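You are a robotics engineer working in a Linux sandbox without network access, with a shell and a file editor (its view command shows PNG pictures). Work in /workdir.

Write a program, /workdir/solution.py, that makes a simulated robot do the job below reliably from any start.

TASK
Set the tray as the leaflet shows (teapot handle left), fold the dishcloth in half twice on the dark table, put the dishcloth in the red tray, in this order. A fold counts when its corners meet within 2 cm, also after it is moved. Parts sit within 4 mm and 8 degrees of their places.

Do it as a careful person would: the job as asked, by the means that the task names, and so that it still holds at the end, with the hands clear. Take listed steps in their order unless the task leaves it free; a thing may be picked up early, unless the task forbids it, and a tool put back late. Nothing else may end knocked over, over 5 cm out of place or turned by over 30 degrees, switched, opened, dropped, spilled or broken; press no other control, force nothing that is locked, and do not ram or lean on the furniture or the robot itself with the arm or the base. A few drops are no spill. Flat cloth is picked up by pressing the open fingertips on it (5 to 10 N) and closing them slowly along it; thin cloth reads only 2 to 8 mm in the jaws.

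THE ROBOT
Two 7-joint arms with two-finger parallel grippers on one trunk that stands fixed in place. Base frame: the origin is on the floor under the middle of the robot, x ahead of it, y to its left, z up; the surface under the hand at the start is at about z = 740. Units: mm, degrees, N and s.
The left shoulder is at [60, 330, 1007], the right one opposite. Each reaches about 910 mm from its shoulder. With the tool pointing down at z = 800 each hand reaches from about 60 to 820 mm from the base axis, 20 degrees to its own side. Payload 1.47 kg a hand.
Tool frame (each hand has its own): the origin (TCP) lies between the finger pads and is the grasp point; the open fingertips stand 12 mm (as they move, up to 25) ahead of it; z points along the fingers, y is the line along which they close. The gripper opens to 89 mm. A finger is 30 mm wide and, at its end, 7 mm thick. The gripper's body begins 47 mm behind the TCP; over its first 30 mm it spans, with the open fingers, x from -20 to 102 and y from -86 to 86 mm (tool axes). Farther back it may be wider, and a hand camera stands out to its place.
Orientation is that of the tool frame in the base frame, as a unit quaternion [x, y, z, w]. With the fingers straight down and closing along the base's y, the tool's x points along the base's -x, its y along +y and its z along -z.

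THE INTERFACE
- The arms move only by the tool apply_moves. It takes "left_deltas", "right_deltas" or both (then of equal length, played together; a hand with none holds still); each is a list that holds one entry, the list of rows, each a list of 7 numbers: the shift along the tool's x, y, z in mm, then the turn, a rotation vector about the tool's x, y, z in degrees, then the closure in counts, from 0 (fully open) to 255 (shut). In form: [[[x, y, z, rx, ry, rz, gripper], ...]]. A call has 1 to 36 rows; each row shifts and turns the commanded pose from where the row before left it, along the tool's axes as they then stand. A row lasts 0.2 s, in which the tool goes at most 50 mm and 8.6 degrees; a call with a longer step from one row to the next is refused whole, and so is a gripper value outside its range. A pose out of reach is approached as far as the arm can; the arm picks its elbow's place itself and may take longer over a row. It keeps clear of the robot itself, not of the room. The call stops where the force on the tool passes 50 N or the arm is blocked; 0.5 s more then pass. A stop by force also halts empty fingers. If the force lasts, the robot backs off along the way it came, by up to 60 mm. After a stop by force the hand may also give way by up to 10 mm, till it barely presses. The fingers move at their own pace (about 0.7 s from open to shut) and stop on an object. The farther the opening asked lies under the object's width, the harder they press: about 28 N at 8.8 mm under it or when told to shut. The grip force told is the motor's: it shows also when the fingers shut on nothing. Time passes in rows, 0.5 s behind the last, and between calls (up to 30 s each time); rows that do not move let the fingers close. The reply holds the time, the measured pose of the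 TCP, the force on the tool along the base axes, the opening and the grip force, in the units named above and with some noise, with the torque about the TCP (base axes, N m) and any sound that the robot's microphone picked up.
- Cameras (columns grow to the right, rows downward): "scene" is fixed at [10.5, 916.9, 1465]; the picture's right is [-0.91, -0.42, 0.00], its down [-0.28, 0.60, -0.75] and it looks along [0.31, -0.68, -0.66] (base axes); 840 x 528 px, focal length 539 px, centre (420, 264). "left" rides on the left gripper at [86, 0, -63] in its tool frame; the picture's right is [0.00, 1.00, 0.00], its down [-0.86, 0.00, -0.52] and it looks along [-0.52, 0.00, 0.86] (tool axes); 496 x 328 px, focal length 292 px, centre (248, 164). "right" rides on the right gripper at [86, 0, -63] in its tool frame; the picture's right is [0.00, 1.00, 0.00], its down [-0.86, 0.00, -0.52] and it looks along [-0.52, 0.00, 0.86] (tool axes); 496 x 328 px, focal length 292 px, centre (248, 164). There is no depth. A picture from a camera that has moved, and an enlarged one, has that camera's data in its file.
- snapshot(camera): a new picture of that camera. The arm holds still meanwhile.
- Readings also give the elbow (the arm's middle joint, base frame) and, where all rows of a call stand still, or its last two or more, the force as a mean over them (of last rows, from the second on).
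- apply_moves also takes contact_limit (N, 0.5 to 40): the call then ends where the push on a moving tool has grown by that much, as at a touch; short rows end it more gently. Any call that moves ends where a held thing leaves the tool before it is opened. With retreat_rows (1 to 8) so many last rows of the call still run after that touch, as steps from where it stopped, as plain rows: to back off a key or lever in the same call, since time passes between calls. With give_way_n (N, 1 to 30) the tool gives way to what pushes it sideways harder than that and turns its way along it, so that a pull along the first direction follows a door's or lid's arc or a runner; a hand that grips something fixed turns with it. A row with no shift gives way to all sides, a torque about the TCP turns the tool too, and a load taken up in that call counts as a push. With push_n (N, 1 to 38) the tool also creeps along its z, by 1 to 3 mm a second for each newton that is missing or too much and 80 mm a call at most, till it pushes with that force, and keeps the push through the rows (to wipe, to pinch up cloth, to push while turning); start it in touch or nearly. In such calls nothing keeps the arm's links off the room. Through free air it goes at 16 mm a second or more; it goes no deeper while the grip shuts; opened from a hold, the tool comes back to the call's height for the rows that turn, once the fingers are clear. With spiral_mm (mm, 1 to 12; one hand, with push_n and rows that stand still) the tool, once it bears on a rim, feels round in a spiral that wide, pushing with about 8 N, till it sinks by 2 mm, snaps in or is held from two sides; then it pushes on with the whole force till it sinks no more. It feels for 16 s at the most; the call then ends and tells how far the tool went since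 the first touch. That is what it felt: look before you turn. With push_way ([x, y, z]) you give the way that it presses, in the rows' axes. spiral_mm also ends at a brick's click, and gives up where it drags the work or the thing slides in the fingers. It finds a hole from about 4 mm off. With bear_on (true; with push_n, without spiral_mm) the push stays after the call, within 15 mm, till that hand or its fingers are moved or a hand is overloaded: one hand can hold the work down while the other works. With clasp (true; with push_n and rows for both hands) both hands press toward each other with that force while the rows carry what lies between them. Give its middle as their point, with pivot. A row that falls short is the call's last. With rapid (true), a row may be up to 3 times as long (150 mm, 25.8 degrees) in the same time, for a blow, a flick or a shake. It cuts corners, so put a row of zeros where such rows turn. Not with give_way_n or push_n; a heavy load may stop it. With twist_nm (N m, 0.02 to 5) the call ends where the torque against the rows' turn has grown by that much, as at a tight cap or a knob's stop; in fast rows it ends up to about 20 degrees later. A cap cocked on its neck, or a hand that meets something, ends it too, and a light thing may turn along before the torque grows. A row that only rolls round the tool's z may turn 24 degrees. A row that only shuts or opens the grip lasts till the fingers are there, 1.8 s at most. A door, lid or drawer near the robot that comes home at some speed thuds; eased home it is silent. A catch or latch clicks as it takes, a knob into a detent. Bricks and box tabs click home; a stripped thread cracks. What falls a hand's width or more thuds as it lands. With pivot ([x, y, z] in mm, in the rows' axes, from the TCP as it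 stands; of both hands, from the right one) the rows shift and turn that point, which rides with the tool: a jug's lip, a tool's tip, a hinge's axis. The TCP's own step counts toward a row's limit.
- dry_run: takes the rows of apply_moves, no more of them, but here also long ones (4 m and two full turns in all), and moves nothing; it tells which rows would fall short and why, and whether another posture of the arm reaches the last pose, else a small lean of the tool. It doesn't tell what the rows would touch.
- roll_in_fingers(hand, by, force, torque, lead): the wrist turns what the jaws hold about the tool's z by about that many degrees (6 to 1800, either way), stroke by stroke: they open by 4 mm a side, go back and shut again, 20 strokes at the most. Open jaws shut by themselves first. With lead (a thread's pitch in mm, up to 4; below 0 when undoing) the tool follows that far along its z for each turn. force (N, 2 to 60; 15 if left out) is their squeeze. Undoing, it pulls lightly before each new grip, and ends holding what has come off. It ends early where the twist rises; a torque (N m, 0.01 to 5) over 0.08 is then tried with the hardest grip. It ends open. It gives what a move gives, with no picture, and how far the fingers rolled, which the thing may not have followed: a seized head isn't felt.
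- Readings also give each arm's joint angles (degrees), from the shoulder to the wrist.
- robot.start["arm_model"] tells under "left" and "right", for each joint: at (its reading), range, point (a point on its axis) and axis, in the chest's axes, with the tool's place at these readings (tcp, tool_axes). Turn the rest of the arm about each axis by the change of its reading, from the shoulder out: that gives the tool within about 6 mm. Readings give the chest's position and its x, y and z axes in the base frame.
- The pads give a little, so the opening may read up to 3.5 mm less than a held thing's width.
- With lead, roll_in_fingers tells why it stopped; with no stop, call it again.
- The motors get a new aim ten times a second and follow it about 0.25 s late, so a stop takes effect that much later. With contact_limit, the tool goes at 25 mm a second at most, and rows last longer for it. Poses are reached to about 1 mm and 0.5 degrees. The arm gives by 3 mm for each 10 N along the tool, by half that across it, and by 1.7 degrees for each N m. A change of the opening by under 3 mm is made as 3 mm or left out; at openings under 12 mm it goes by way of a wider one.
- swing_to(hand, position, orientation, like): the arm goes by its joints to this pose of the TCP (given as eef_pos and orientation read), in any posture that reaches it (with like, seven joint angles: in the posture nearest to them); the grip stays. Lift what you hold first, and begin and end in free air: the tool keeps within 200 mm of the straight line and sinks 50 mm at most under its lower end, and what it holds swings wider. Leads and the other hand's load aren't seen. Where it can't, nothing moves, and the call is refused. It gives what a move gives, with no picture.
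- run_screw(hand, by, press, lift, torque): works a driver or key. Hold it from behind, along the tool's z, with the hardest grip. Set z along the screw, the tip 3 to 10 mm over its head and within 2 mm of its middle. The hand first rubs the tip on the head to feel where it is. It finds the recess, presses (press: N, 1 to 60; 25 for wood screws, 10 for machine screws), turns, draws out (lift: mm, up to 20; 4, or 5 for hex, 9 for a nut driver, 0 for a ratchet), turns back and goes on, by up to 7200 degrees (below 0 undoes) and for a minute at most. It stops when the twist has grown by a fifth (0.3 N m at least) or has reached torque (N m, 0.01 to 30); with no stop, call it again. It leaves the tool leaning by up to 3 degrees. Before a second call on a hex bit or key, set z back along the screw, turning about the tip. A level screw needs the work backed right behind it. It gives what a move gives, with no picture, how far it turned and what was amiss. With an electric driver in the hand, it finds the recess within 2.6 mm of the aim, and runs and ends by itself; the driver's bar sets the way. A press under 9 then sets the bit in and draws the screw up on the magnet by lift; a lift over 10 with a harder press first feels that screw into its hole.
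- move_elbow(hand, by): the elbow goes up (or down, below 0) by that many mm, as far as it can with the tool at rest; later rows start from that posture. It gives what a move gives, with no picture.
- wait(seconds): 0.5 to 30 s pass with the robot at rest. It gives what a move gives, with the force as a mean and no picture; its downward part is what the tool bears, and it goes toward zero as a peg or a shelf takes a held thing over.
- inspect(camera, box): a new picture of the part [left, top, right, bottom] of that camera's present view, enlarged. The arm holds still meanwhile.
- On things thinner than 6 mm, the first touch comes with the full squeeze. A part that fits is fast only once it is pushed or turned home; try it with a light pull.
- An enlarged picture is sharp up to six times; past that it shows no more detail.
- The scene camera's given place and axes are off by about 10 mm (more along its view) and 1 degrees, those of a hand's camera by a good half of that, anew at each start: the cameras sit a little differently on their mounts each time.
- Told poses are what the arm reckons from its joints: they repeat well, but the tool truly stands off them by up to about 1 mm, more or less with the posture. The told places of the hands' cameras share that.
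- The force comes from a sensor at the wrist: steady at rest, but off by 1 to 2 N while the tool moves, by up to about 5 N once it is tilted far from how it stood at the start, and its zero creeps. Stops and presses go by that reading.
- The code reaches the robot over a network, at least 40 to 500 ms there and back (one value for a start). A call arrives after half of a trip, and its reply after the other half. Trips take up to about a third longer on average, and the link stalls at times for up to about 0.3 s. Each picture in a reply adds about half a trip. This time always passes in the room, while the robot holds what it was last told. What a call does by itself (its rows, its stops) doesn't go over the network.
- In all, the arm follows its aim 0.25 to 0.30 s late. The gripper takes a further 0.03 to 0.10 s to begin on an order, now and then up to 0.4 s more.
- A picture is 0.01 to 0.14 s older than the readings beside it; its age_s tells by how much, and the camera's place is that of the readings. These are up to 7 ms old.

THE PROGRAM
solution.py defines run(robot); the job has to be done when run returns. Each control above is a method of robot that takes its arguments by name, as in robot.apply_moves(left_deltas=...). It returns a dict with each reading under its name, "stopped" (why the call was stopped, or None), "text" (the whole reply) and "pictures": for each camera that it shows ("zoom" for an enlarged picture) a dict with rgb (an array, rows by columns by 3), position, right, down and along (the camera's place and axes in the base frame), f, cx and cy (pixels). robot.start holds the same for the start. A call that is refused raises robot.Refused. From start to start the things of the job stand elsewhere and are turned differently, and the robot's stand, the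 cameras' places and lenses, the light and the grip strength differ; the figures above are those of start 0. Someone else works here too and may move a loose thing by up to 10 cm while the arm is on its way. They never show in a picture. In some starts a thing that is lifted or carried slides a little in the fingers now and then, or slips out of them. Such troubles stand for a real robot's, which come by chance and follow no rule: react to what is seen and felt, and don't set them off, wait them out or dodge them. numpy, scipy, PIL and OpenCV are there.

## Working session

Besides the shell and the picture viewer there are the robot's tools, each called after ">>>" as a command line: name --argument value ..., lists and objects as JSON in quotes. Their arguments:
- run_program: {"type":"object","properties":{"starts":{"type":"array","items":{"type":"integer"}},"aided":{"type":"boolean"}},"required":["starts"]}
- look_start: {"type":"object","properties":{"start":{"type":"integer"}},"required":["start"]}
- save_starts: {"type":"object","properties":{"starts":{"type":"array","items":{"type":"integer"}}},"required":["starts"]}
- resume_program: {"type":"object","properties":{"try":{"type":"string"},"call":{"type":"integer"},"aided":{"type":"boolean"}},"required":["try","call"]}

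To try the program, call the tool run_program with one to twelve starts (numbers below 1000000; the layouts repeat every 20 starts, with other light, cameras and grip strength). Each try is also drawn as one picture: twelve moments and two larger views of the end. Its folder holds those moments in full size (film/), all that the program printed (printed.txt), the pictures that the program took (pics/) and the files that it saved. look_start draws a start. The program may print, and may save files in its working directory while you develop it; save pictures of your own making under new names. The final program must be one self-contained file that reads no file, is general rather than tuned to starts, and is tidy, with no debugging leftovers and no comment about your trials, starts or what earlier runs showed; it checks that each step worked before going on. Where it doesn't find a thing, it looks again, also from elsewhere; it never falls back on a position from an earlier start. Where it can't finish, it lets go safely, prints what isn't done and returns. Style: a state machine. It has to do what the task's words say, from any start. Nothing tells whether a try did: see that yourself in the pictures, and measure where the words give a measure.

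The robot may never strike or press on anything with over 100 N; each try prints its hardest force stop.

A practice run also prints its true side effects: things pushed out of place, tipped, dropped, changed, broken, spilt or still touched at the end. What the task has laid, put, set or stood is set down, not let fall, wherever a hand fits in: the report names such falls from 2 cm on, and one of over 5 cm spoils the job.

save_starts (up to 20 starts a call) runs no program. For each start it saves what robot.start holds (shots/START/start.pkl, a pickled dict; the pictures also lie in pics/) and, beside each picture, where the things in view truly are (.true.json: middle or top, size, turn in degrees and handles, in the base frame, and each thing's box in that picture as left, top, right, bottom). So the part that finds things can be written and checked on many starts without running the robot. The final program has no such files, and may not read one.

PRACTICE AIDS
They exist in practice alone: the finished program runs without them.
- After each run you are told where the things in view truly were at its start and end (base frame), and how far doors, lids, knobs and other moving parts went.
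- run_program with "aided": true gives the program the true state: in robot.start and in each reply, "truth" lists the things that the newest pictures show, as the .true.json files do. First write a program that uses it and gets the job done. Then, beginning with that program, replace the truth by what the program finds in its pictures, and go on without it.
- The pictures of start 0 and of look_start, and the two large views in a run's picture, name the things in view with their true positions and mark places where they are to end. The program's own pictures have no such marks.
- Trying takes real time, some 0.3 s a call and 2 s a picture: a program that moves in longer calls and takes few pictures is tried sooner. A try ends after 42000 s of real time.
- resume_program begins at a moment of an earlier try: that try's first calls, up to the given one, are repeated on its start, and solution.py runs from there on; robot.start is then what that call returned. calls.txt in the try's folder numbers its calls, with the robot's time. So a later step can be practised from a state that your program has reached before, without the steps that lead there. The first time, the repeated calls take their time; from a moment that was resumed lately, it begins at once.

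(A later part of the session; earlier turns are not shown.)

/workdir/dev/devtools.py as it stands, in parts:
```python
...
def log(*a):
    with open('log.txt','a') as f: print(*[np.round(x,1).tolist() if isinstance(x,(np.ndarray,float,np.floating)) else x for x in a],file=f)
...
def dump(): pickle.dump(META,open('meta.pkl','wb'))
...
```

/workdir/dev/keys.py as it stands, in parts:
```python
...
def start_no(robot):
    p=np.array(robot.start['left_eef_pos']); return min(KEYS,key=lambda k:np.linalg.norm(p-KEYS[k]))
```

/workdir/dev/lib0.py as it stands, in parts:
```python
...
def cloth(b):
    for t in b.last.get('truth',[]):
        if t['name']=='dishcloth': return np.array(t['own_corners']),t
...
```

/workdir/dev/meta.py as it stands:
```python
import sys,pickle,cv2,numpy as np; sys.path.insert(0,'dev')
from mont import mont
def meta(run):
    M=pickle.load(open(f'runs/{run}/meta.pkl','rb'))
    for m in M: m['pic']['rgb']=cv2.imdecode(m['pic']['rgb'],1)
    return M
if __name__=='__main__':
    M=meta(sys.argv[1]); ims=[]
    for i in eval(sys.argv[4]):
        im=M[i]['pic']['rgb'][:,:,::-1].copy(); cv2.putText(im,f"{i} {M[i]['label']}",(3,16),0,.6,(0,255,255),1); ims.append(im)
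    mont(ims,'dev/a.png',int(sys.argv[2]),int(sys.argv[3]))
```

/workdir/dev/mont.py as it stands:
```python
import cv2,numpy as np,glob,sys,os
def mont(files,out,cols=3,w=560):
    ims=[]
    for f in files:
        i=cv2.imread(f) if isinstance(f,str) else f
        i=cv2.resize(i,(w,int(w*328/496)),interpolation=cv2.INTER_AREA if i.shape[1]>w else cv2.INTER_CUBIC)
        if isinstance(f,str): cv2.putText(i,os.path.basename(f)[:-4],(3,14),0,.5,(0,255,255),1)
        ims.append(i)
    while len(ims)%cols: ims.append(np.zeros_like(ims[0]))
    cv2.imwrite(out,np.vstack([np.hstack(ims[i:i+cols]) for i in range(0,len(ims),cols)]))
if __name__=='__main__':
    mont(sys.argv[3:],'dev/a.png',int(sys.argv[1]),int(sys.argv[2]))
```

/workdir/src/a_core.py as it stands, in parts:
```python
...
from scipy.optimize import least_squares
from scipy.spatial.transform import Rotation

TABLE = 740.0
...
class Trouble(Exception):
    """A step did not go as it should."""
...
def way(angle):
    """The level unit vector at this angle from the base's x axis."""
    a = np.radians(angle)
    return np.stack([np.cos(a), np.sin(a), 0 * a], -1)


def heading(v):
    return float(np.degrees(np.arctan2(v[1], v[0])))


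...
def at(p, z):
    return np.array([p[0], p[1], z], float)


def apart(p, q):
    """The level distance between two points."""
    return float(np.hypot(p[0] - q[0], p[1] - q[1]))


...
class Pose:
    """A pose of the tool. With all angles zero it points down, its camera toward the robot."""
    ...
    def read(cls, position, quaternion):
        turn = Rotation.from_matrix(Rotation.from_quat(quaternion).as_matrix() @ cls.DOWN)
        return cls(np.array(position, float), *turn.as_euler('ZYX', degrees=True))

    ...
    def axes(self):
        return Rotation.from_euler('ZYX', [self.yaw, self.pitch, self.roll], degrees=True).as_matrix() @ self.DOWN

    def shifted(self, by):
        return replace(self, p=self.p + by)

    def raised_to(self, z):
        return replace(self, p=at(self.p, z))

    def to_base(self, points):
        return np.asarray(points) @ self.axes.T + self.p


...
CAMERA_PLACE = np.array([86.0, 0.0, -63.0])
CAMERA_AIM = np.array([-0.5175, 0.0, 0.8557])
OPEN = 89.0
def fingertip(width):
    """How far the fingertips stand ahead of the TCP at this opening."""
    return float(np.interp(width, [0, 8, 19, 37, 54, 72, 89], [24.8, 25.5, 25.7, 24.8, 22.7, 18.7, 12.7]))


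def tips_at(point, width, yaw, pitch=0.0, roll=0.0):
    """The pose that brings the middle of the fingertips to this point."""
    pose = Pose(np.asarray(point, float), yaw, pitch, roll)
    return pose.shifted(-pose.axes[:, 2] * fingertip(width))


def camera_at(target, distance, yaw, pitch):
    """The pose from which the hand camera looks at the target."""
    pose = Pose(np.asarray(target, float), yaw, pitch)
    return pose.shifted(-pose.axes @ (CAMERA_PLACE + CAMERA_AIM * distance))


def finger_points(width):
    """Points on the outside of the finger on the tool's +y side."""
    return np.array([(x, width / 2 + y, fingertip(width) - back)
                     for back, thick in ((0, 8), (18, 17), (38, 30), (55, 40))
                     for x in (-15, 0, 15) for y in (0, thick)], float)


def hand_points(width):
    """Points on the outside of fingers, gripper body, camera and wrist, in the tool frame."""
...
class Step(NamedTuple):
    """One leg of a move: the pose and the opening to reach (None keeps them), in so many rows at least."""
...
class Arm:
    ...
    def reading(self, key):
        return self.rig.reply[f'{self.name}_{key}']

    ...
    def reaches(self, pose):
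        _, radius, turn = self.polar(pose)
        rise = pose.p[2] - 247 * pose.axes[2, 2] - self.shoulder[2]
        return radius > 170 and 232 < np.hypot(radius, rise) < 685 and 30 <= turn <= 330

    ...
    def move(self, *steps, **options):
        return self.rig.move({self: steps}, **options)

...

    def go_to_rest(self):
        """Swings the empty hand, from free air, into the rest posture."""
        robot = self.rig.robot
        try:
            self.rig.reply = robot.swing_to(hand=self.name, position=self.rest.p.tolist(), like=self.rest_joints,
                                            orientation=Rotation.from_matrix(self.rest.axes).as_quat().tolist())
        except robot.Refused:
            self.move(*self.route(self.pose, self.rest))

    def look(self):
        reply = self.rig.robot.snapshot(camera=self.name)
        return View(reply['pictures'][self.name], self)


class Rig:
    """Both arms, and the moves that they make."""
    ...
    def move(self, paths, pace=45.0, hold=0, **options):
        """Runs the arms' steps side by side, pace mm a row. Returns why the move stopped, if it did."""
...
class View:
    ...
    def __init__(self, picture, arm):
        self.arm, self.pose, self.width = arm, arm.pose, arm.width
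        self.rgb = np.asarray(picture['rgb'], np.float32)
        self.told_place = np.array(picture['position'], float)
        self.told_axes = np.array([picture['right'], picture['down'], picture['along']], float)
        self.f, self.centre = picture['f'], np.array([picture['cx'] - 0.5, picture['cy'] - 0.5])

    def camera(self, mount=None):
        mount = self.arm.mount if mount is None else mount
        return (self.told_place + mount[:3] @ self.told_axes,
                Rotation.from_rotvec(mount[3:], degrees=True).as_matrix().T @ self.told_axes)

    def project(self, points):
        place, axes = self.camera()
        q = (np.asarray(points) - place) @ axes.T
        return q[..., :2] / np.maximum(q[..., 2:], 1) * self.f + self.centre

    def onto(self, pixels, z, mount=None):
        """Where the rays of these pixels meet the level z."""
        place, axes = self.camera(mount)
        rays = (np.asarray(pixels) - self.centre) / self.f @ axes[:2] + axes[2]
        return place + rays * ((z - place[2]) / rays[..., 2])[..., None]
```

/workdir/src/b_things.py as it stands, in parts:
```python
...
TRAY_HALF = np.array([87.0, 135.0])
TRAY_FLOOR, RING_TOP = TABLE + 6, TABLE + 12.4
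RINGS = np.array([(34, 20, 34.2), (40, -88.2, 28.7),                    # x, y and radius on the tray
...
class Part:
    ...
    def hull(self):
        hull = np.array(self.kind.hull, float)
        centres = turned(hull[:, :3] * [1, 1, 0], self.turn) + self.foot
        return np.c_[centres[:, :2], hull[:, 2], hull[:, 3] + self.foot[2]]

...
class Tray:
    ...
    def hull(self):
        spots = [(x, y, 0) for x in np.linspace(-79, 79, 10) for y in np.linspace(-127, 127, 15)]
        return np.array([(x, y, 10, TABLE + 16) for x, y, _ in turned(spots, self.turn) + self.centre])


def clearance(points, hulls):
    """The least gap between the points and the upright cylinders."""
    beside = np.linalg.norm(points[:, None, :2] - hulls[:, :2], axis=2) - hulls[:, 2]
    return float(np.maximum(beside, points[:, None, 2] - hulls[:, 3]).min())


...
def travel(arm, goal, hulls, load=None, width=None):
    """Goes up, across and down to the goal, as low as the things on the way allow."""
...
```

View /workdir/dev/a.png

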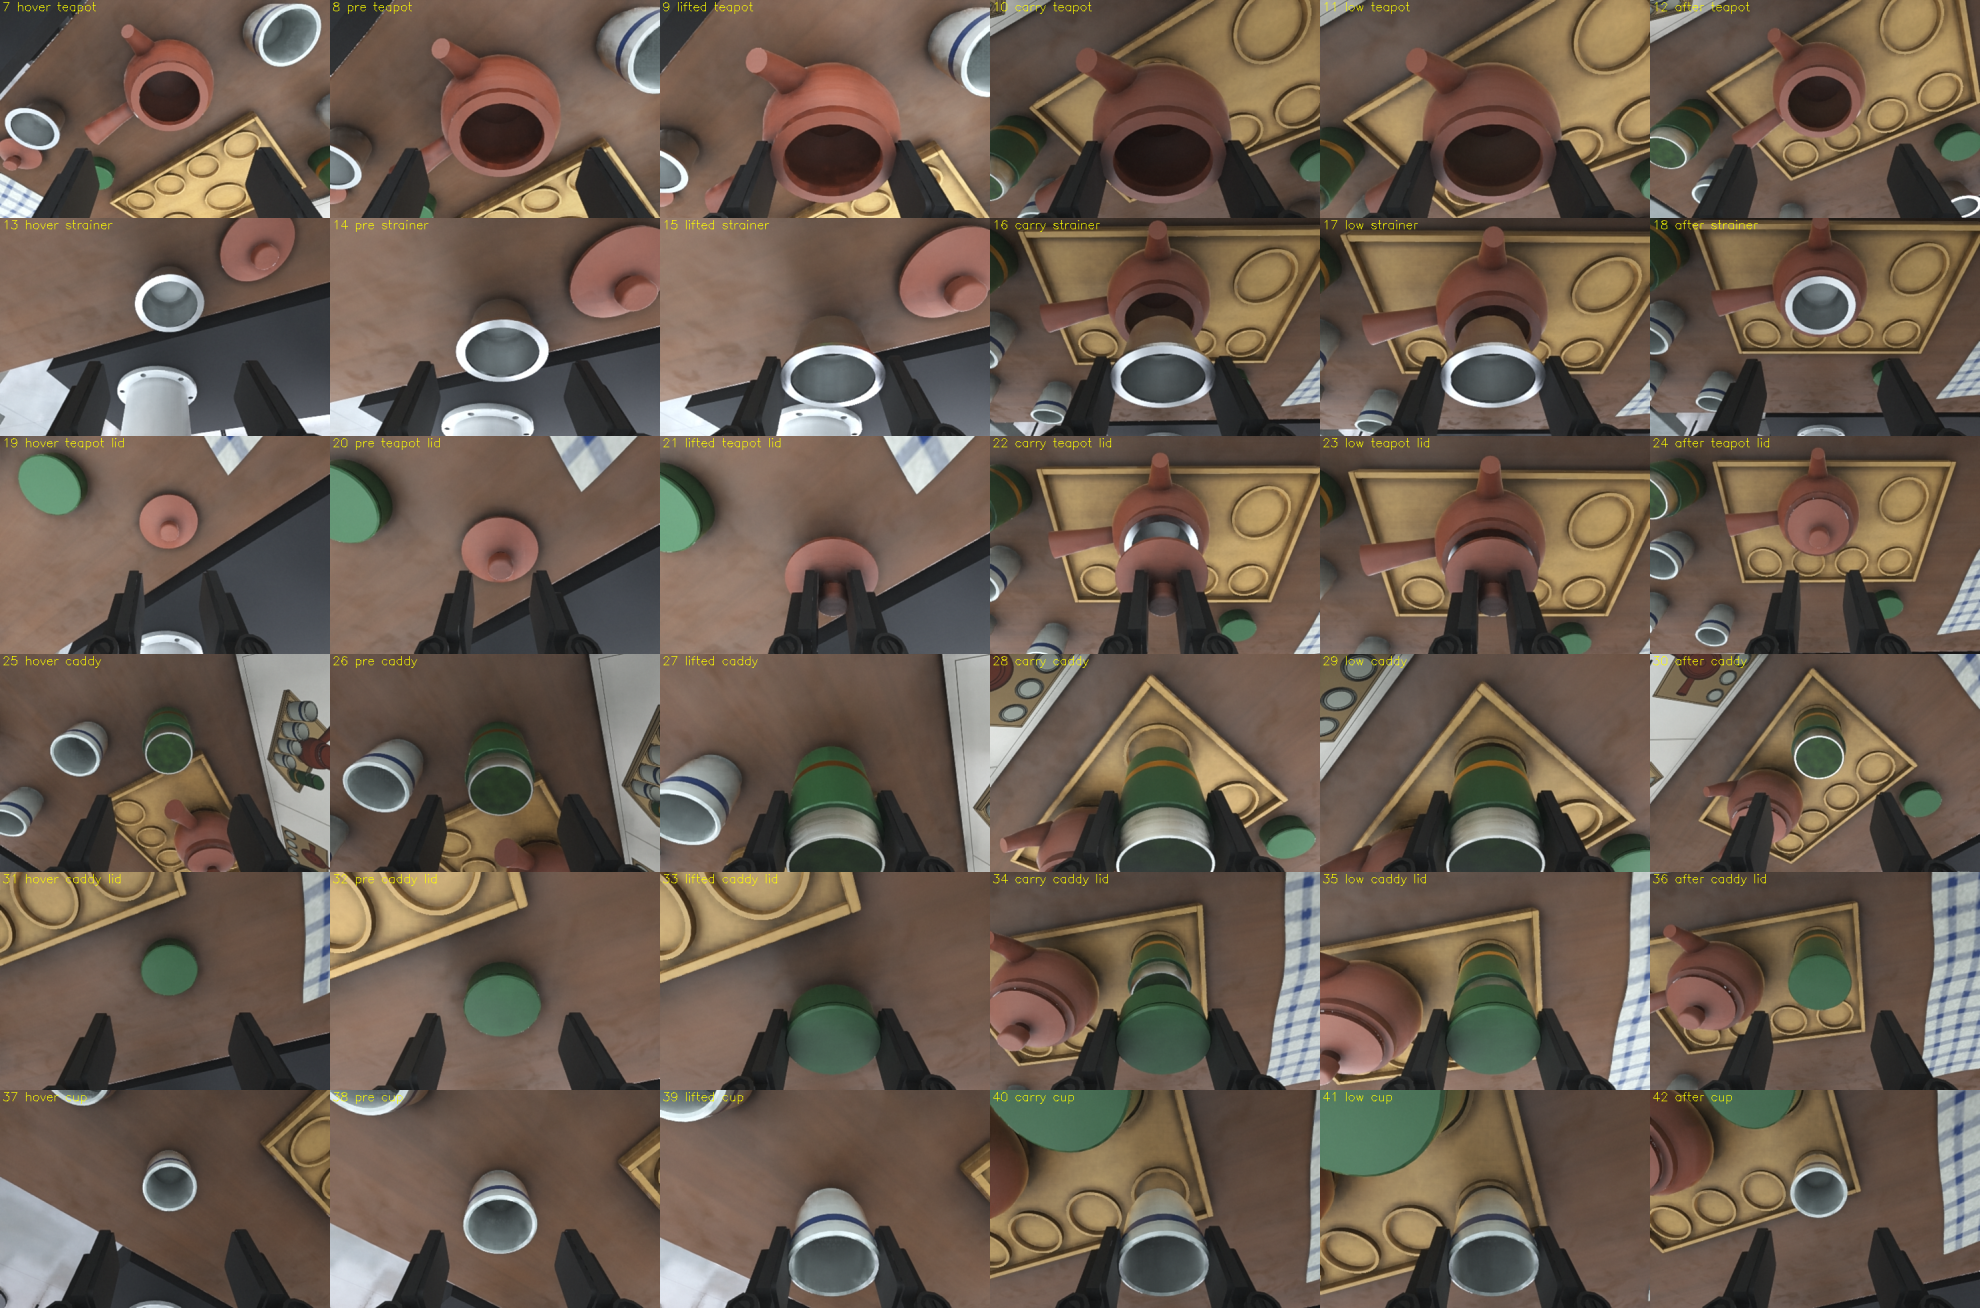

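```bash
cd /workdir; python3 - <<'E'
s=open('src/a_core.py').read()
s=s.replace("CAMERA_AIM = np.array([-0.5175, 0.0, 0.8557])","CAMERA_AIM = np.array([-0.385, 0.0, 0.923])     # toward the middle of what the fingers leave in sight")
s=s.replace('''def camera_at(target, distance, yaw, pitch):
    """The pose from which the hand camera looks at the target."""
    pose = Pose(np.asarray(target, float), yaw, pitch)''','''def camera_at(target, distance, yaw, pitch, roll=0.0):
    """The pose from which the hand camera looks at the target."""
    pose = Pose(np.asarray(target, float), yaw, pitch, roll)''')
s=s.replace('''    def go_to_rest(self):''','''    def vantage(self, target, distance, yaw):
        """The pose in reach from which the camera looks most squarely down on the target."""
        leans = sorted(((p, r) for p in range(-24, 25, 8) for r in range(-32, 33, 8)), key=lambda v: np.hypot(*v))
        for turn in (0, 30, -30, 60, -60):
            for pitch, roll in leans:
                pose = camera_at(target, distance, yaw + turn, 23 + pitch, roll)
                if self.reaches(pose):
                    return pose
        return None

    def go_to_rest(self):''')
s=s.replace('''picture['cy'] - 0.5])
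''','''picture['cy'] - 0.5])
        self.clear = np.ones(self.rgb.shape[:2], np.uint8)
        for side in (1, -1):
            finger = self.project(self.pose.to_base(finger_points(self.width) * [1, side, 1]))
            cv2.fillConvexPoly(self.clear, cv2.convexHull(finger.astype(np.int32)), 0)
        self.clear = cv2.erode(self.clear, np.ones((9, 9), np.uint8))
''')
s+='''
    def colours(self, points):
        """The colours seen at a grid of points, and which of the points are in sight."""
        pixels = self.project(points).astype(np.float32)
        return (cv2.remap(self.rgb, pixels, None, cv2.INTER_LINEAR, borderMode=cv2.BORDER_REPLICATE),
                cv2.remap(self.clear, pixels, None, cv2.INTER_NEAREST) > 0)


class Plan:
    """A view redrawn from above, true to scale at the level of its centre. Rows run along x, columns along y."""

    def __init__(self, view, centre, half, scale=1.0):
        self.origin, self.scale = np.asarray(centre, float) - [half, half, 0], scale
        count = int(2 * half / scale) + 1
        self.rgb, self.seen = view.colours(self.place(np.indices((count, count)).transpose(1, 2, 0)))

    def place(self, cells):
        return self.origin + np.asarray(cells) @ np.eye(2, 3) * self.scale

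    def cell(self, points):
        return np.rint((np.asarray(points) - self.origin)[..., :2] / self.scale).astype(int)

    def blur(self, image, size):
        return cv2.GaussianBlur(np.asarray(image, np.float32), (0, 0), size / self.scale)

    def disc(self, radius):
        size = 2 * int(radius / self.scale) + 1
        return cv2.getStructuringElement(cv2.MORPH_ELLIPSE, (size, size))

    def peaks(self, image, least, spacing):
        """The cells where the image has a peak higher than least."""
        return np.argwhere((image >= cv2.dilate(image, self.disc(spacing))) & (image > least))


def calibrate(arm, sightings):
    """Fits the camera's mount so that all views agree. A sighting is (view, ids, pixels, heights) of some marks."""
    ids = np.concatenate([s[1] for s in sightings])
    count = np.maximum(np.bincount(ids), 1)

    def misfit(mount):
        spots = np.vstack([view.onto(pixels, z, mount) for view, _, pixels, z in sightings])
        return np.concatenate([spots[:, k] - (np.bincount(ids, spots[:, k]) / count)[ids] for k in (0, 1)]
                              + [mount[:3] * 0.04, mount[3:] * 0.35])

    fit = least_squares(misfit, arm.mount, loss='soft_l1', f_scale=0.4)
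    arm.mount = fit.x
    return float(np.median(np.abs(fit.fun)))
'''
open('src/a_core.py','w').write(s)
s=open('src/b_things.py').read()
s=s.replace("TABLE + 6, TABLE + 12.4","TABLE + 8, TABLE + 12.4")
s+='''

def look_at(arm, target, distance, yaw, hulls):
    """A picture of the target from above, or None where the arm has no such pose."""
    pose = arm.vantage(target, distance, yaw)
    if pose is None or clearance(pose.to_base(hand_points(OPEN)), hulls) < 20:
        return None
    travel(arm, pose, hulls)
    return arm.look()
'''
open('src/b_things.py','w').write(s)
E
cat > src/d_cloth.py <<'E'


# ---------------------------------------------------------------- seeing the cloth

def blueness(plan):
    rgb = plan.blur(plan.rgb, 0.8) + 8
    return np.log(rgb[..., 2] / rgb[..., 0])


def blue_squares(plan):
    """The dark squares of the check pattern: the largest group of blue spots at the pattern's pitch."""
    blue = blueness(plan)
    spots = plan.blur(blue, 2.5) - plan.blur(blue, 7)
    inside = cv2.erode(plan.seen.astype(np.uint8), plan.disc(8), borderValue=0) > 0
    cells = plan.peaks(np.where(inside & (plan.blur(blue, 2.5) > 0.2), spots, 0), 0.12, 9)
    if len(cells) < 6:
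        return np.zeros((0, 3))
    gaps = np.linalg.norm(cells[:, None] - cells, axis=2) * plan.scale
    linked = (abs(gaps - 30) < 6).astype(int)
    linked *= ((linked @ linked * (abs(gaps - 42) < 7)) >= 2).any(1)
    groups = connected_components(linked * linked.T, directed=False)[1]
    cells = cells[groups == np.bincount(groups).argmax()]
    i, j = cells.T
    steps = [(spots[i + a, j + b] - spots[i - a, j - b])
             / (4 * spots[i, j] - 2 * spots[i + a, j + b] - 2 * spots[i - a, j - b]) for a, b in ((1, 0), (0, 1))]
    return plan.place(cells + np.clip(np.transpose(steps), -0.5, 0.5))


class Sheet:
    """The cloth's outline, with the rectangle round it: x and y are that rectangle's axes."""

    def __init__(self, edge, squares, whole):
        self.edge, self.squares, self.whole = edge, squares, whole
        centre, _, angle = cv2.minAreaRect(edge[:, :2].astype(np.float32))
        self.centre, self.turn = at(centre, edge[0, 2]), (angle + 45) % 90 - 45
        self.x, self.y = way(self.turn), way(self.turn + 90)
        self.size = np.array([np.ptp(edge @ self.x), np.ptp(edge @ self.y)])

    def ends(self, point, axis):
        """Where the line through the point along the axis leaves the cloth, behind and ahead."""
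        along, aside = (self.edge - point) @ axis, (self.edge - point) @ np.cross(Z, axis)
        along = along[abs(aside) < abs(aside).min() + 10]
        middle = (along.min() + along.max()) / 2
        return point + axis * np.median(along[along <= middle]), point + axis * np.median(along[along >= middle])

    def middle(self, point, axis):
        return np.mean(self.ends(point, axis), axis=0)


def find_sheet(view, near, z=TABLE + 1.5):
    """The cloth as this view shows it, or None."""
    plan = Plan(view, at(near, z), 330)
    squares = blue_squares(plan)
    if len(squares) < 6:
        return None
    checked = np.zeros(plan.seen.shape, np.uint8)
    cv2.fillConvexPoly(checked, cv2.convexHull(plan.cell(squares)[:, ::-1].astype(np.int32)), 1)
    blue, light = blueness(plan), plan.rgb.mean(2)
    white, bright = np.percentile(blue[checked > 0], 15), np.median(light[checked > 0])
    around = cv2.dilate(checked, plan.disc(70)) & plan.seen
    ground = np.median(blue[(around > 0) & (blue < white - 0.15)])
    mask = around & (blue > white - min((white - ground) / 2, 0.35)) & (light > 0.3 * bright)
    mask = cv2.morphologyEx(mask, cv2.MORPH_OPEN, plan.disc(3))
    labels = cv2.connectedComponents(mask, connectivity=4)[1]
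    mask = (labels == np.bincount(labels[(checked & mask) > 0]).argmax()).astype(np.uint8)
    contour = max(cv2.findContours(mask, cv2.RETR_EXTERNAL, cv2.CHAIN_APPROX_NONE)[0], key=len)[:, 0, ::-1]
    hidden = cv2.dilate(1 - around, plan.disc(3))[tuple(contour.T)] > 0
    return Sheet(plan.place(contour), squares, hidden.mean() < 0.02)


def calibrate_on_cloth(arm, views, sheets):
    """Fits the camera's mount to the pattern's squares, seen in several views of the whole cloth."""
    marks = sheets[0].squares - sheets[0].centre
    sightings = []
    for view, sheet in zip(views, sheets):
        gaps = np.linalg.norm((sheet.squares - sheet.centre)[:, None] - marks, axis=2)
        good = gaps.min(1) < 11
        sightings.append((view, gaps.argmin(1)[good], view.project(sheet.squares[good]), sheet.centre[2]))
    return calibrate(arm, sightings)


# ---------------------------------------------------------------- handling the cloth

class Hold(NamedTuple):
    """Where and how a hand holds the cloth; p is the spot under the fingertips."""
    p: np.ndarray
    yaw: float
    pitch: float = 0.0

    def pose(self, height, width=0.0, shift=0.0, roll=0.0):
        """The pose with the lowest edge of the fingertips this high over the table."""
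        point = at(self.p + shift, TABLE + height + 15 * abs(np.sin(np.radians(self.pitch))))
        return tips_at(point, width, self.yaw, self.pitch, roll)


def pinch(rig, holds, opening, thickness, unload_at=None):
    """Gathers the cloth into a ridge under each hand, shuts on it and lifts it a little.

    Squeezing the ridge while the fingers bear on the table draws in the top layer alone; so with several
    layers they bear only till the opening is unload_at.
    """
    def each(steps):
        return {arm: steps(arm, hold) for arm, hold in holds.items()}

    stop = (rig.move(each(lambda a, h: [Step(h.pose(85, opening), opening), h.pose(40, opening)]), hold=2)
            or rig.move(each(lambda a, h: [h.pose(thickness + 3, opening)]), pace=8, hold=1))
    if stop:
        raise Trouble(f'the fingers did not get down to the cloth ({stop})')
    rig.move(each(lambda a, h: [Step(rows=3)]), push_n=7, bear_on=True)
    last = unload_at or 14
    widths = np.linspace(opening, last, int((opening - last) / 6) + 2)[1:]
    rig.move(each(lambda a, h: [Step(a.pose.shifted(a.pose.axes[:, 2] * (fingertip(opening) - fingertip(w))), w)
                                for w in widths] + [Step(width=unload_at or 0)]),
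             hold=0 if unload_at else 2, push_n=7, bear_on=True)
    if unload_at:
        rig.move(each(lambda a, h: [Step(a.pose.shifted(Z * 5), rows=2)]))
        rig.move(each(lambda a, h: [Step(width=0)]), hold=1)
    rig.move(each(lambda a, h: [h.pose(35)]), pace=15, hold=1)


def lay(rig, holds, toward, length, height, lean=None):
    """Lifts the cloth till it hangs, and draws it out on the table so that the hands end at the holds."""
    run = 1.15 * length + 25
    lean = lean or {}

    def roll(arm, hold):
        return -lean.get(arm, 0) * float(way(hold.yaw + 90) @ toward)

    return (rig.move({arm: [arm.pose.raised_to(hold.pose(length + 15).p[2]), hold.pose(length + 15, 0, -toward * run)]
                      for arm, hold in holds.items()}, pace=25, hold=4)
            or rig.move({arm: [hold.pose(length - 15, 0, -toward * (run - 40)), hold.pose(height, roll=roll(arm, hold))]
                         for arm, hold in holds.items()}, pace=18, hold=1))


def let_go(rig, arms, toward, push=25):
    """Opens the fingers a little and tips the ridge over as they leave."""
    rig.move({arm: [Step(width=25), Step(rows=2), arm.pose.shifted(toward * push + Z * 12),
                    arm.pose.shifted(toward * (push + 5) + Z * 80)] for arm in arms}, pace=15)
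E
sed -i 's/^from scipy.spatial.transform import Rotation/from scipy.sparse.csgraph import connected_components\n&/' src/a_core.py
cat > dev/f2.py <<'E'
def cloth_job(rig,tray,hulls,par,yoff=0):
    robot=rig.robot; L,R=rig.left,rig.right; o=[1,0,2,3]
    def corners():
        rig.reply=robot.wait(seconds=.5)
        t=[t for t in rig.reply['truth'] if t['name']=='dishcloth'] or [t for t in rig.truth if t['name']=='dishcloth']
        return np.array(t[0]['own_corners'])[o],t[0]
    def state(tag):
        c,t=corners(); log(tag,'e1',(c[:2]-c[2:]).astype(int)[:,:2].tolist(),'e2',(c[[0,2]]-c[[1,3]]).astype(int)[:,:2].tolist(),'max',int(np.linalg.norm(c[:,None]-c,axis=2).max()),'top',t['top_z']); return c
    W2,ws,lean,leanL,W3,off3=par; log('PAR',par)
    red=tray.centre+[-85,-625,0]
    L.go_to_rest()
    near=at([450,tray.centre[1]-350],740)
    s=find_sheet(look_at(R,near,500,120,hulls),near); near=s.centre
    views=[look_at(R,near+d,dist,yaw,hulls) for yaw,dist,d in ((270,440,0*X),(180,480,X*20),(90,440,X*60))]
    sheets=[find_sheet(v,near) for v in views]
    log('cal',[(len(s.squares),bool(s.whole),s.size.round().tolist()) for s in sheets],calibrate_on_cloth(R,views,sheets)*10,R.mount)
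    sheets=[find_sheet(v,near) for v in views]; s=sheets[-1]; c,t=corners()
    log(' centres',[np.round(q.centre-c.mean(0),1)[:2].tolist() for q in sheets])
    a,b=s.ends(s.centre,s.y); P={R:s.middle(a+s.y*22,s.x),L:s.middle(b-s.y*22,s.x)}
    ey=(c[1]+c[3]-c[0]-c[2])/2; ey/=np.linalg.norm(ey)
    log(' vs truth',(P[R]-(c[0]+c[2])/2-ey*22)[:2],(P[L]-(c[1]+c[3])/2+ey*22)[:2])
    yaw=heading(P[L]-P[R]); holds={h:Hold(P[h],yaw) for h in P}; half=apart(P[L],P[R])/2
    for h in (R,L): travel(h,holds[h].pose(110,46),hulls,width=46)
    pinch(rig,holds,46,1); log(' w',R.width,L.width)
    xf=red[0]-85; yc=(tray.centre[1]-135+red[1]+100)/2+yoff
    lay(rig,{R:Hold(np.array([xf,yc-half,0]),90),L:Hold(np.array([xf,yc+half,0]),90)},-X,s.size[0]/2-27,10)
    let_go(rig,[R,L],-X); c=state('fold1')
    travel(L,Pose(np.array([xf+30,yc+300,960]),30),hulls)
    near=at([xf+70,yc],740); s=find_sheet(look_at(R,near,300,180,hulls),near,743); log(' sheet',s.size,s.turn,bool(s.whole))
    a,b=s.ends(s.centre,s.x); P={L:s.middle(a+s.x*25,s.y),R:s.middle(b-s.x*23,s.y)}
    ey=(c[1]+c[3]-c[0]-c[2])/2; ey/=np.linalg.norm(ey); ex=np.cross(ey,Z); log(' vs truth',[np.round([(P[h]-c.mean(0))@ex,(P[h]-c.mean(0))@ey],1).tolist() for h in (L,R)])
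    yaw=heading(P[R]-P[L]); gap=apart(P[L],P[R]); holds={R:Hold(P[R],yaw+180),L:Hold(P[L],yaw,-12)}
    travel(R,holds[R].pose(110,W2),hulls,width=W2); travel(L,holds[L].pose(110,W2,Y*150),hulls,width=W2)
    pinch(rig,holds,W2,4,ws); log(' w',L.width,R.width); L.look('lifted2'); R.look('lifted2'); state('lifted')
    lay(rig,{R:Hold(np.array([xf+20+gap,yc-45,0]),180),L:Hold(np.array([xf+20,yc-45,0]),0,-12)},-Y,s.size[1]/2-W2/2+2,12,{R:lean,L:leanL})
    let_go(rig,[R,L],-Y); c=state('fold2')
    L.move(L.pose.shifted(Y*200+Z*100)); L.go_to_rest()
    near=at([xf+80,yc],740); s=find_sheet(look_at(R,near,260,180,hulls),near,750); log(' sheet',s.size,s.turn,bool(s.whole))
    a,b=s.ends(s.centre+s.x*off3,s.y); hold=Hold(a+s.y*(W3/2-12),s.turn+180)
    travel(R,hold.pose(110,W3),hulls,width=W3)
    pinch(rig,{R:hold},W3,7,26); w=R.width; R.look('lifted3'); state('lifted')
    T=lambda y,z:Hold(red+X*off3+Y*y,180).pose(z)
    R.move(T(170,60),T(95,65),T(35,55),T(-42,20),pace=18,hold=1); log(' w',w,R.width)
    let_go(rig,[R],-Y,12); state('tray')
    s=find_sheet(look_at(R,at(red,745),280,180,hulls),red,752); log(' sheet',s and (s.size,s.turn,(s.centre-red)[:2].round(),bool(s.whole)))
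E
cat > dev/f3.py <<'E'
def run(robot):
    try:
        rig=Rig(robot); rig.truth=[]; rig.right.go_to_rest()
        tray=Tray(at([t for t in robot.start['truth'] if t['name']=='bamboo tea tray'][0]['centre'],0))
        cloth_job(rig,tray,np.vstack([tray.hull(),[[tray.centre[0]-150,tray.centre[1]-60,130,815]]]),(54,22,30,0,66,0),-25)
    finally: dump()
E
cat src/a_core.py src/b_things.py src/d_cloth.py dev/devtools.py dev/f2.py dev/f3.py > solution.py; python3 -c "import solution"
```

```text
(no output)
```

>>> run_program --starts '[2]' --aided true

```text
start 2: the program ran to its end; ended at 142 s after 60 calls; force stops 0; side effects: none; picture: runs/021_start2/film.png
truly, at the start (base frame, mm): clay teapot middle [375.0, 211.0, 772.0], turned -2.0 degrees; tea strainer middle [344.0, 62.0, 758.0], turned 84.0 degrees; teapot lid middle [353.0, -33.0, 756.0], turned 116.0 degrees; green tea caddy middle [441.0, 55.0, 775.0], turned 96.0 degrees; caddy lid middle [507.0, -53.0, 750.0], turned 87.0 degrees; tasting cup middle [590.0, 319.0, 765.0], turned 132.0 degrees; tasting cup middle [591.0, 431.0, 765.0], turned -9.0 degrees; tasting cup middle [502.0, 366.0, 765.0], turned 27.0 degrees; tasting cup middle [339.0, 374.0, 765.0], turned -117.0 degrees; dishcloth middle [491.0, -249.0, 741.0], its own corners [[317.0, -104.0, 741.0], [314.0, -377.0, 741.0], [657.0, -386.0, 741.0], [660.0, -113.0, 742.0]], 100% lying open; dark table top [630.0, -100.0, 740.0], turned -90.0 degrees; towel basket top [500.0, -500.0, 745.0], turned -90.0 degrees; bamboo tea tray middle [585.0, 125.0, 748.0], turned -90.0 degrees; red tray middle [500.0, -500.0, 755.0], turned -90.0 degrees; tea tray leaflet middle [826.0, 163.0, 873.0], turned -94.0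 degrees
truly, at the end (base frame, mm): clay teapot middle [375.0, 211.0, 772.0], turned -2.0 degrees; tea strainer middle [344.0, 62.0, 758.0], turned 84.0 degrees; teapot lid middle [353.0, -33.0, 756.0], turned 116.0 degrees; green tea caddy middle [441.0, 55.0, 775.0], turned 96.0 degrees; caddy lid middle [507.0, -53.0, 750.0], turned 87.0 degrees; tasting cup middle [590.0, 319.0, 765.0], turned 132.0 degrees; tasting cup middle [591.0, 431.0, 765.0], turned -9.0 degrees; tasting cup middle [502.0, 366.0, 765.0], turned 27.0 degrees; tasting cup middle [339.0, 374.0, 765.0], turned -117.0 degrees; dishcloth middle [498.0, -460.0, 763.0], its own corners [[454.0, -339.0, 741.0], [472.0, -399.0, 741.0], [614.0, -428.0, 753.0], [578.0, -456.0, 769.0]], 32% lying open; dark table top [630.0, -100.0, 740.0], turned -90.0 degrees; towel basket top [500.0, -500.0, 745.0], turned -90.0 degrees; red tray middle [500.0, -500.0, 755.0], turned -90.0 degrees; bamboo tea tray middle [585.0, 125.0, 748.0], turned -90.0 degrees
```

```bash
cd /workdir; cat runs/021_start2/log.txt | cut -c1-250; tail -5 runs/021_start2/printed.txt
```

```text
PAR (54, 22, 30, 0, 66, 0)
cal [(99, True, [350.0, 277.0]), (99, True, [349.0, 278.0]), (99, True, [346.0, 277.0])] 0.3 [1.5, 2.4, -5.5, -0.5, 0.4, -0.2]
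 centres [[3.7, -4.5], [3.9, -4.2], [3.9, -4.1]]
 vs truth [1.7, -7.4] [2.1, -6.5]
 w 3.1 2.3
fold1 e1 [[-6, 1], [2, 2]] e2 [[0, -274], [8, -273]] max 275 top 758.0
 sheet [179.6, 283.4] 0.2 False
 vs truth [[-138.6, -6.2], [-14.0, -0.6]]
 w 2.3 2.7
lifted e1 [[-9, -17], [-3, 18]] e2 [[3, -254], [9, -219]] max 254 top 793.0
fold2 e1 [[-87, -61], [-105, 28]] e2 [[9, -125], [-9, -36]] max 136 top 786.0
 sheet [208.2, 162.3] 1.7 False
lifted e1 [[-89, -72], [-109, 75]] e2 [[13, -137], [-7, 10]] max 137 top 801.0
 w 7.1 7.1
tray e1 [[-142, 29], [-124, 117]] e2 [[18, -60], [36, 28]] max 183 top 798.0
 sheet (array([225.58579323, 167.88020953]), -29.219249725341797, array([-0., 38.]), False)
```

```bash
cd /workdir; python3 dev/meta.py 021_start2 3 496 "range(4,10)"; cat runs/021_start2/calls.txt | sed -n 26,40p | tr '\n' ';'
```

```text
26 73.4 s apply_moves;27 76.0 s apply_moves;28 78.1 s apply_moves;29 80.1 s apply_moves;30 81.5 s apply_moves;31 84.2 s apply_moves;32 85.3 s apply_moves;33 91.3 s apply_moves;34 92.8 s apply_moves;35 93.0 s snapshot;36 93.3 s snapshot;37 94.7 s wait;38 98.0 s apply_moves;39 101.3 s apply_moves;40 104.3 s apply_moves;
```

View /workdir/dev/a.png

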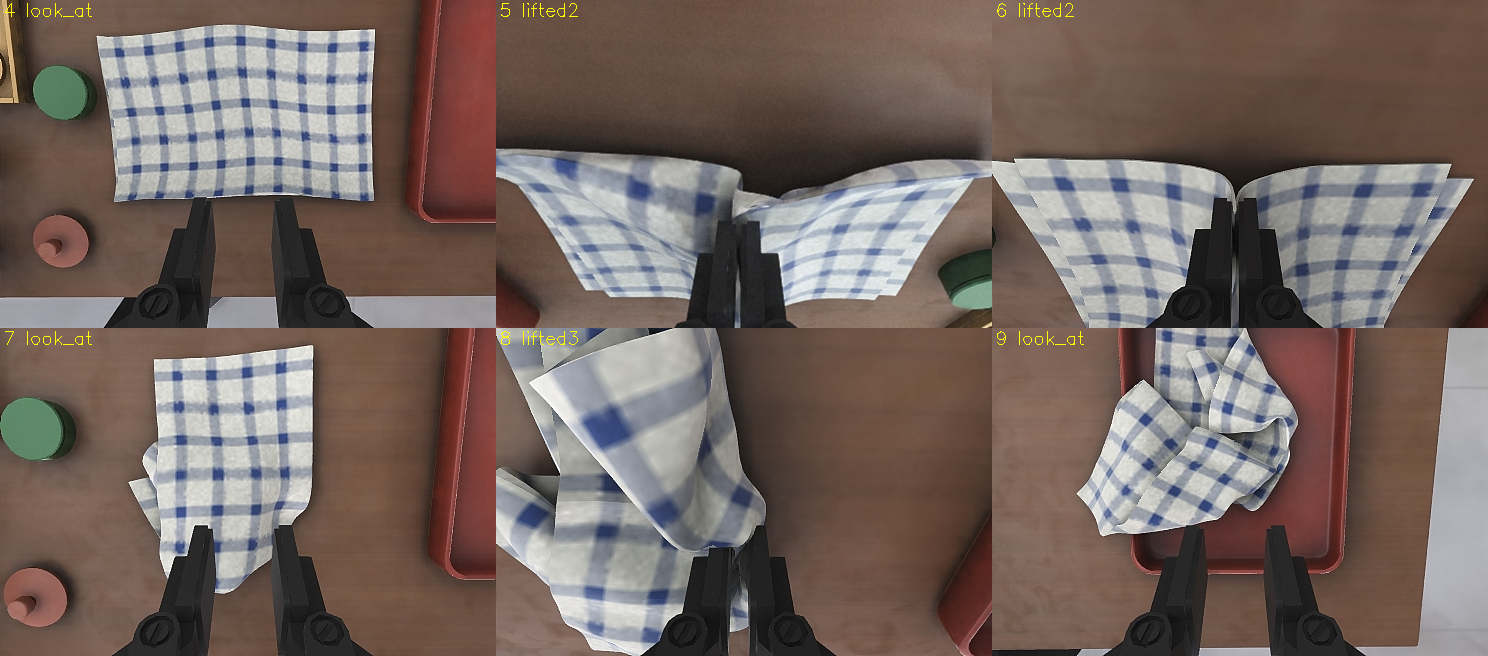

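```bash
cd /workdir; cat > dev/f4.py <<'E'
def run(robot):
    try:
        rig=Rig(robot); L,R=rig.left,rig.right; L.asked=R.asked=54; o=[1,0,2,3]; A=[L,R]
        def cs():
            rig.reply=robot.wait(seconds=.5); return np.array([t for t in rig.reply['truth'] if t['name']=='dishcloth'][0]['own_corners'])[o]
        c0=cs()
        def st(tag):
            L.look(tag); R.look(tag); d=cs()-c0
            log(tag,rig.reply['time_s'],'w',L.width,R.width,'z',[round(float(a.pose.p[2]+a.pose.axes[2,2]*fingertip(a.width)),1) for a in A],'F',[a.reading('force')[2] for a in A],'N',d[:2,1],'F',d[2:,1])
        log([(a.pose.p,a.pose.yaw,a.pose.pitch,a.pose.roll) for a in A]); 
        rig.move({a:[Step(rows=3)] for a in A},push_n=7,bear_on=True); st('push')
        for ws in ((48,42,36),(30,24,22)):
            rig.move({a:[Step(a.pose.shifted(a.pose.axes[:,2]*(fingertip(a.asked)-fingertip(w))),w) for w in ws]+[Step()] for a in A},push_n=7,bear_on=True); st(f'g{ws[-1]}')
        rig.move({a:[Step(a.pose.shifted(Z*5),rows=2)] for a in A}); st('raise')
        rig.move({a:[Step(width=14,rows=2)] for a in A},hold=1); st('14')
        rig.move({a:[Step(width=0)] for a in A},hold=1); st('shut')
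        rig.move({a:[a.pose.shifted(Z*30)] for a in A},pace=15,hold=1); st('lift')
    finally: dump()
E
cat src/a_core.py src/b_things.py src/d_cloth.py dev/devtools.py dev/f4.py > solution.py; sed -n 20,28p runs/021_start2/calls.txt | tr '\n' ';';  sed -n 20,32p runs/019_start2/calls.txt | tr '\n' ';'
```

```text
20 58.7 s apply_moves;21 61.7 s apply_moves;22 62.9 s wait;23 66.6 s apply_moves;24 70.3 s apply_moves;25 70.5 s snapshot;26 73.4 s apply_moves;27 76.0 s apply_moves;28 78.1 s apply_moves;20 50.1 s apply_moves;21 52.0 s apply_moves;22 53.3 s apply_moves;23 56.6 s apply_moves;24 63.5 s apply_moves;25 64.8 s apply_moves;26 65.1 s snapshot;27 65.4 s snapshot;28 66.7 s wait;29 70.0 s apply_moves;30 70.2 s inspect;31 70.5 s snapshot;32 74.2 s apply_moves;
```

>>> resume_program --try "021_start2" --call 29 --aided true

```text
start 2: the program ran to its end; ended at 114 s after 29 calls; force stops 0; side effects: tasting towel is still touched; picture: runs/022_start2/film.png
truly, at the start (base frame, mm): clay teapot middle [375.0, 211.0, 772.0], turned -2.0 degrees; tea strainer middle [344.0, 62.0, 758.0], turned 84.0 degrees; teapot lid middle [353.0, -33.0, 756.0], turned 116.0 degrees; green tea caddy middle [441.0, 55.0, 775.0], turned 96.0 degrees; caddy lid middle [507.0, -53.0, 750.0], turned 87.0 degrees; tasting cup middle [590.0, 319.0, 765.0], turned 132.0 degrees; tasting cup middle [591.0, 431.0, 765.0], turned -9.0 degrees; tasting cup middle [502.0, 366.0, 765.0], turned 27.0 degrees; tasting cup middle [339.0, 374.0, 765.0], turned -117.0 degrees; dishcloth middle [491.0, -249.0, 741.0], its own corners [[317.0, -104.0, 741.0], [314.0, -377.0, 741.0], [657.0, -386.0, 741.0], [660.0, -113.0, 742.0]], 100% lying open; dark table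 top [630.0, -100.0, 740.0], turned -90.0 degrees; towel basket top [500.0, -500.0, 745.0], turned -90.0 degrees; bamboo tea tray middle [585.0, 125.0, 748.0], turned -90.0 degrees; red tray middle [500.0, -500.0, 755.0], turned -90.0 degrees; tea tray leaflet middle [826.0, 163.0, 873.0], turned -94.0 degrees
truly, at the end (base frame, mm): clay teapot middle [375.0, 211.0, 772.0], turned -2.0 degrees; tea strainer middle [344.0, 62.0, 758.0], turned 84.0 degrees; teapot lid middle [353.0, -33.0, 756.0], turned 116.0 degrees; green tea caddy middle [441.0, 55.0, 775.0], turned 96.0 degrees; caddy lid middle [507.0, -53.0, 750.0], turned 87.0 degrees; tasting cup middle [590.0, 319.0, 765.0], turned 132.0 degrees; tasting cup middle [591.0, 431.0, 765.0], turned -9.0 degrees; tasting cup middle [502.0, 366.0, 765.0], turned 27.0 degrees; tasting cup middle [339.0, 374.0, 765.0], turned -117.0 degrees; dishcloth middle [480.0, -223.0, 751.0], its own corners [[563.0, -98.0, 741.0], [551.0, -343.0, 741.0], [559.0, -330.0, 742.0], [564.0, -113.0, 744.0]], 44% lying open; dark table top [630.0, -100.0, 740.0], turned -90.0 degrees; towel basket top [500.0, -500.0, 745.0], turned -90.0 degrees; red tray middle [500.0, -500.0, 755.0], turned -90.0 degrees; bamboo tea tray middle [585.0, 125.0, 748.0], turned -90.0 degrees
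```

```bash
cd /workdir; cat runs/022_start2/log.txt | cut -c1-350; python3 dev/meta.py 022_start2 7 280 "list(range(0,14,2))+list(range(1,14,2))"
```

```text
[(array([ 421.7, -228.7,  772.7]), np.float64(3.538963812884161), np.float64(-11.841761201486019), np.float64(0.3245557976993349)), (array([ 551.9, -222.1,  770. ]), np.float64(-176.90677632336167), np.float64(-0.11450804443680837), np.float64(-0.0030917213175848703))]
push 84.6 w 53.5 54.4 z [744.1, 741.8] F [6.7, 7.4] N [-1.0, 0.0] F [0.0, -1.0]
g36 88.5 w 34.4 33.6 z [744.5, 742.1] F [7.6, 6.7] N [11.0, -10.0] F [11.0, -11.0]
STOP 90.2 stopped in row 3 (left hand): the held thing left the tool; the commanded pose is now the measured one [('left', [424.0, -230.0, 769.0], [43.0, 52.0, 24.0, 79.0, -38.0, 52.0, -95.0]), ('right', [554.0, -221.0, 768.0], [-10.0, 27.0, 23.0, 120.0, -17.0, 36.0, 21.0])] []
g22 92.0 w 21.6 21.2 z [744.4, 742.5] F [1.4, 1.4] N [14.0, -15.0] F [18.0, -16.0]
raise 95.0 w 21.2 21.2 z [749.1, 747.2] F [0.1, -0.1] N [12.0, -10.0] F [15.0, -12.0]
14 103.2 w 13.7 14.5 z [749.2, 747.2] F [0.5, -0.3] N [10.0, -10.0] F [16.0, -12.0]
shut 111.0 w 4.4 2.3 z [750.2, 747.9] F [2.3, -0.1] N [10.0, -11.0] F [19.0, -17.0]
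lift 114.2 w 2.7 2.3 z [779.8, 777.8] F [0.4, 0.0] N [14.0, -15.0] F [28.0, -28.0]
```

View /workdir/dev/a.png

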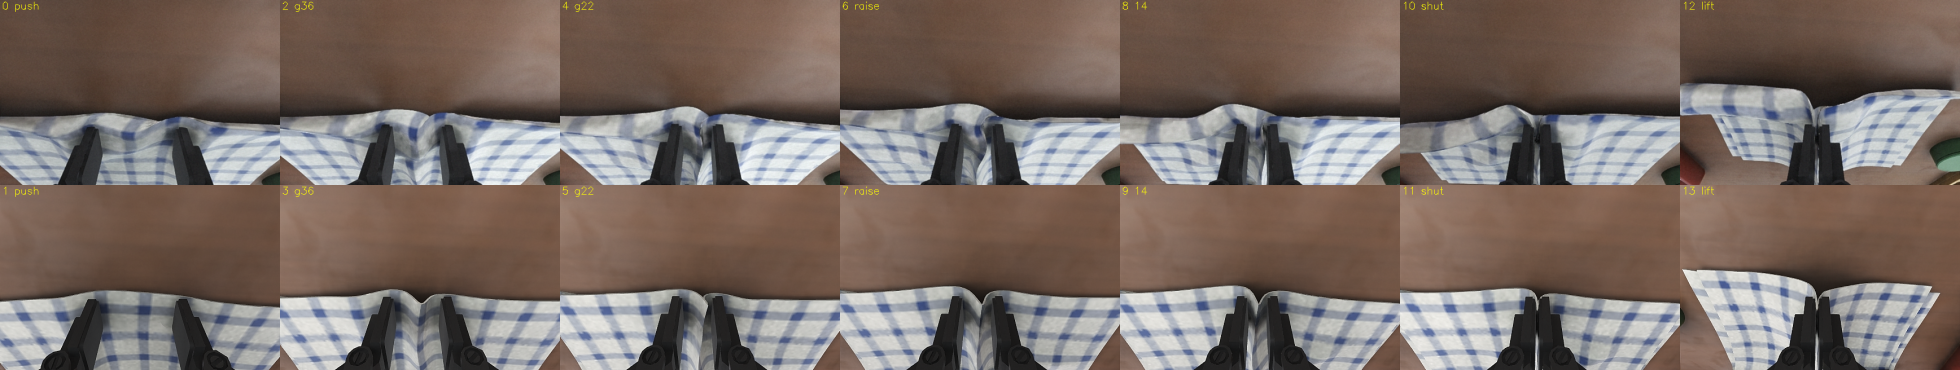

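```bash
cd /workdir; cat > dev/f2p.py <<'E'
def pinchx(rig,holds,opening,thickness,F=9,last=22,mode='soft',rise=1.5,soft=2):
    def each(steps): return {arm: steps(arm, hold) for arm, hold in holds.items()}
    tz=lambda a: float(a.pose.p[2]+a.pose.axes[2,2]*fingertip(a.width)-15*abs(a.pose.axes[2,0])-740)
    stop = (rig.move(each(lambda a, h: [Step(h.pose(85, opening), opening), h.pose(40, opening)]), hold=2)
            or rig.move(each(lambda a, h: [h.pose(thickness + 3, opening)]), pace=8, hold=1))
    t0={a:np.array(a.reading('ft_torque')) for a in holds}
    rig.move(each(lambda a, h: [Step(rows=4)]), push_n=F, bear_on=True)
    bal=[round(float((np.array(a.reading('ft_torque'))-t0[a])@a.pose.axes[:,0]/(F*(opening+7)/2000)),1) for a in holds]
    widths = np.linspace(opening, last, int((opening - last) / 6) + 2)[1:]
    rig.move(each(lambda a, h: [Step(a.pose.shifted(a.pose.axes[:, 2] * (fingertip(opening) - fingertip(w))), w) for w in widths]), hold=1, push_n=F, bear_on=True)
    z1=[round(tz(a),1) for a in holds]; base={a:a.pose for a in holds}
    if mode=='soft':
        rig.move(each(lambda a, h: [Step(rows=4)]), push_n=soft, bear_on=True)
        rig.move(each(lambda a, h: [Step(width=0)]), hold=1, push_n=soft)
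    elif mode=='full':
        rig.move(each(lambda a, h: [Step(width=0)]), hold=1, push_n=F)
    else:
        for k in range(3):
            if all(abs(a.pose.p[2]-base[a].p[2]-rise)<.7 for a in holds): break
            rig.move(each(lambda a, h: [Step(base[a].shifted(Z*rise))]),hold=1)
        rig.move(each(lambda a, h: [Step(width=0)]))
    z2=[round(tz(a),1) for a in holds]; w=[a.width for a in holds]
    rig.move(each(lambda a, h: [h.pose(35)]), pace=15, hold=1)
    log(' pinch bal',bal,'z',z1,z2,'w',w,[a.width for a in holds])
E
python3 - <<'E'
s=open('dev/f2.py').read()
s=s.replace("W2,ws,lean,leanL,W3,off3=par","W2,ws,mode,lean,leanL,W3,off3,mode3=par")
s=s.replace("pinch(rig,holds,W2,4,ws); log(' w',L.width,R.width);","pinchx(rig,{h:holds[h] for h in (L,R)},W2,4,9,ws,mode);")
s=s.replace("pinch(rig,{R:hold},W3,7,26)","pinchx(rig,{R:hold},W3,7,7,26,mode3)")
s=s.replace("near=at([xf+70,yc],740); s=find_sheet(look_at(R,near,300,","near=at([xf+70,yc],740); s=find_sheet(look_at(R,near,340,")
s=s.replace("near=at([xf+80,yc],740); s=find_sheet(look_at(R,near,260,","near=at([xf+65,yc],740); s=find_sheet(look_at(R,near,330,").replace("look_at(R,at(red,745),280","look_at(R,at(red-X*15,745),330")
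import re
s='\n'.join(l for l in s.split('\n') if "' centres'" not in l and "log(' vs truth'" not in l)
open('dev/f2.py','w').write(s)
s=open('dev/f3.py').read()
s=s.replace("(54,22,30,0,66,0),-25","PARS[start_no(robot)],-35").replace("        tray=Tray","        rig.left.look(); robot.start['truth']+=rig.truth\n        tray=Tray")
open('dev/f3.py','w').write(s)
E
cat > dev/pars.py <<'E'
V=[(60,22,'soft'),(68,22,'soft'),(60,20,'rise'),(68,20,'rise')]
PARS={s:V[i%4]+(30,0,(66,72,72)[i//4],(0,0,12)[i//4],('rise','soft')[(i+i//4)%2]) for i,s in enumerate([2,7,9,10,16,18,8,11,1,5,13,15])}
E
cat > dev/mk.sh <<'E'
cd /workdir; cat src/a_core.py src/b_things.py src/d_cloth.py dev/devtools.py dev/keys.py dev/f2p.py dev/f2.py dev/pars.py dev/f3.py > solution.py; python3 -c "import solution"
E
sh dev/mk.sh; cat dev/keys.py | cut -c1-300; grep -n "ey=" dev/f2.py | cut -c1-80
```

```text
KEYS={0: [403, 363, 1054], 1: [420, 261, 1034], 2: [444, 130, 1059], 3: [400, 232, 1036], 4: [366, 284, 1084], 5: [424, 184, 1013], 6: [394, 242, 1077], 7: [427, 322, 1044], 8: [466, 387, 1014], 9: [392, 245, 1054], 10: [442, 433, 1057], 11: [386, 254, 1084], 12: [477, 405, 1020], 13: [445, 128, 100
def start_no(robot):
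    p=np.array(robot.start['left_eef_pos']); return min(KEYS,key=lambda k:np.linalg.norm(p-KEYS[k]))
19:    ey=(c[1]+c[3]-c[0]-c[2])/2; ey/=np.linalg.norm(ey)
```

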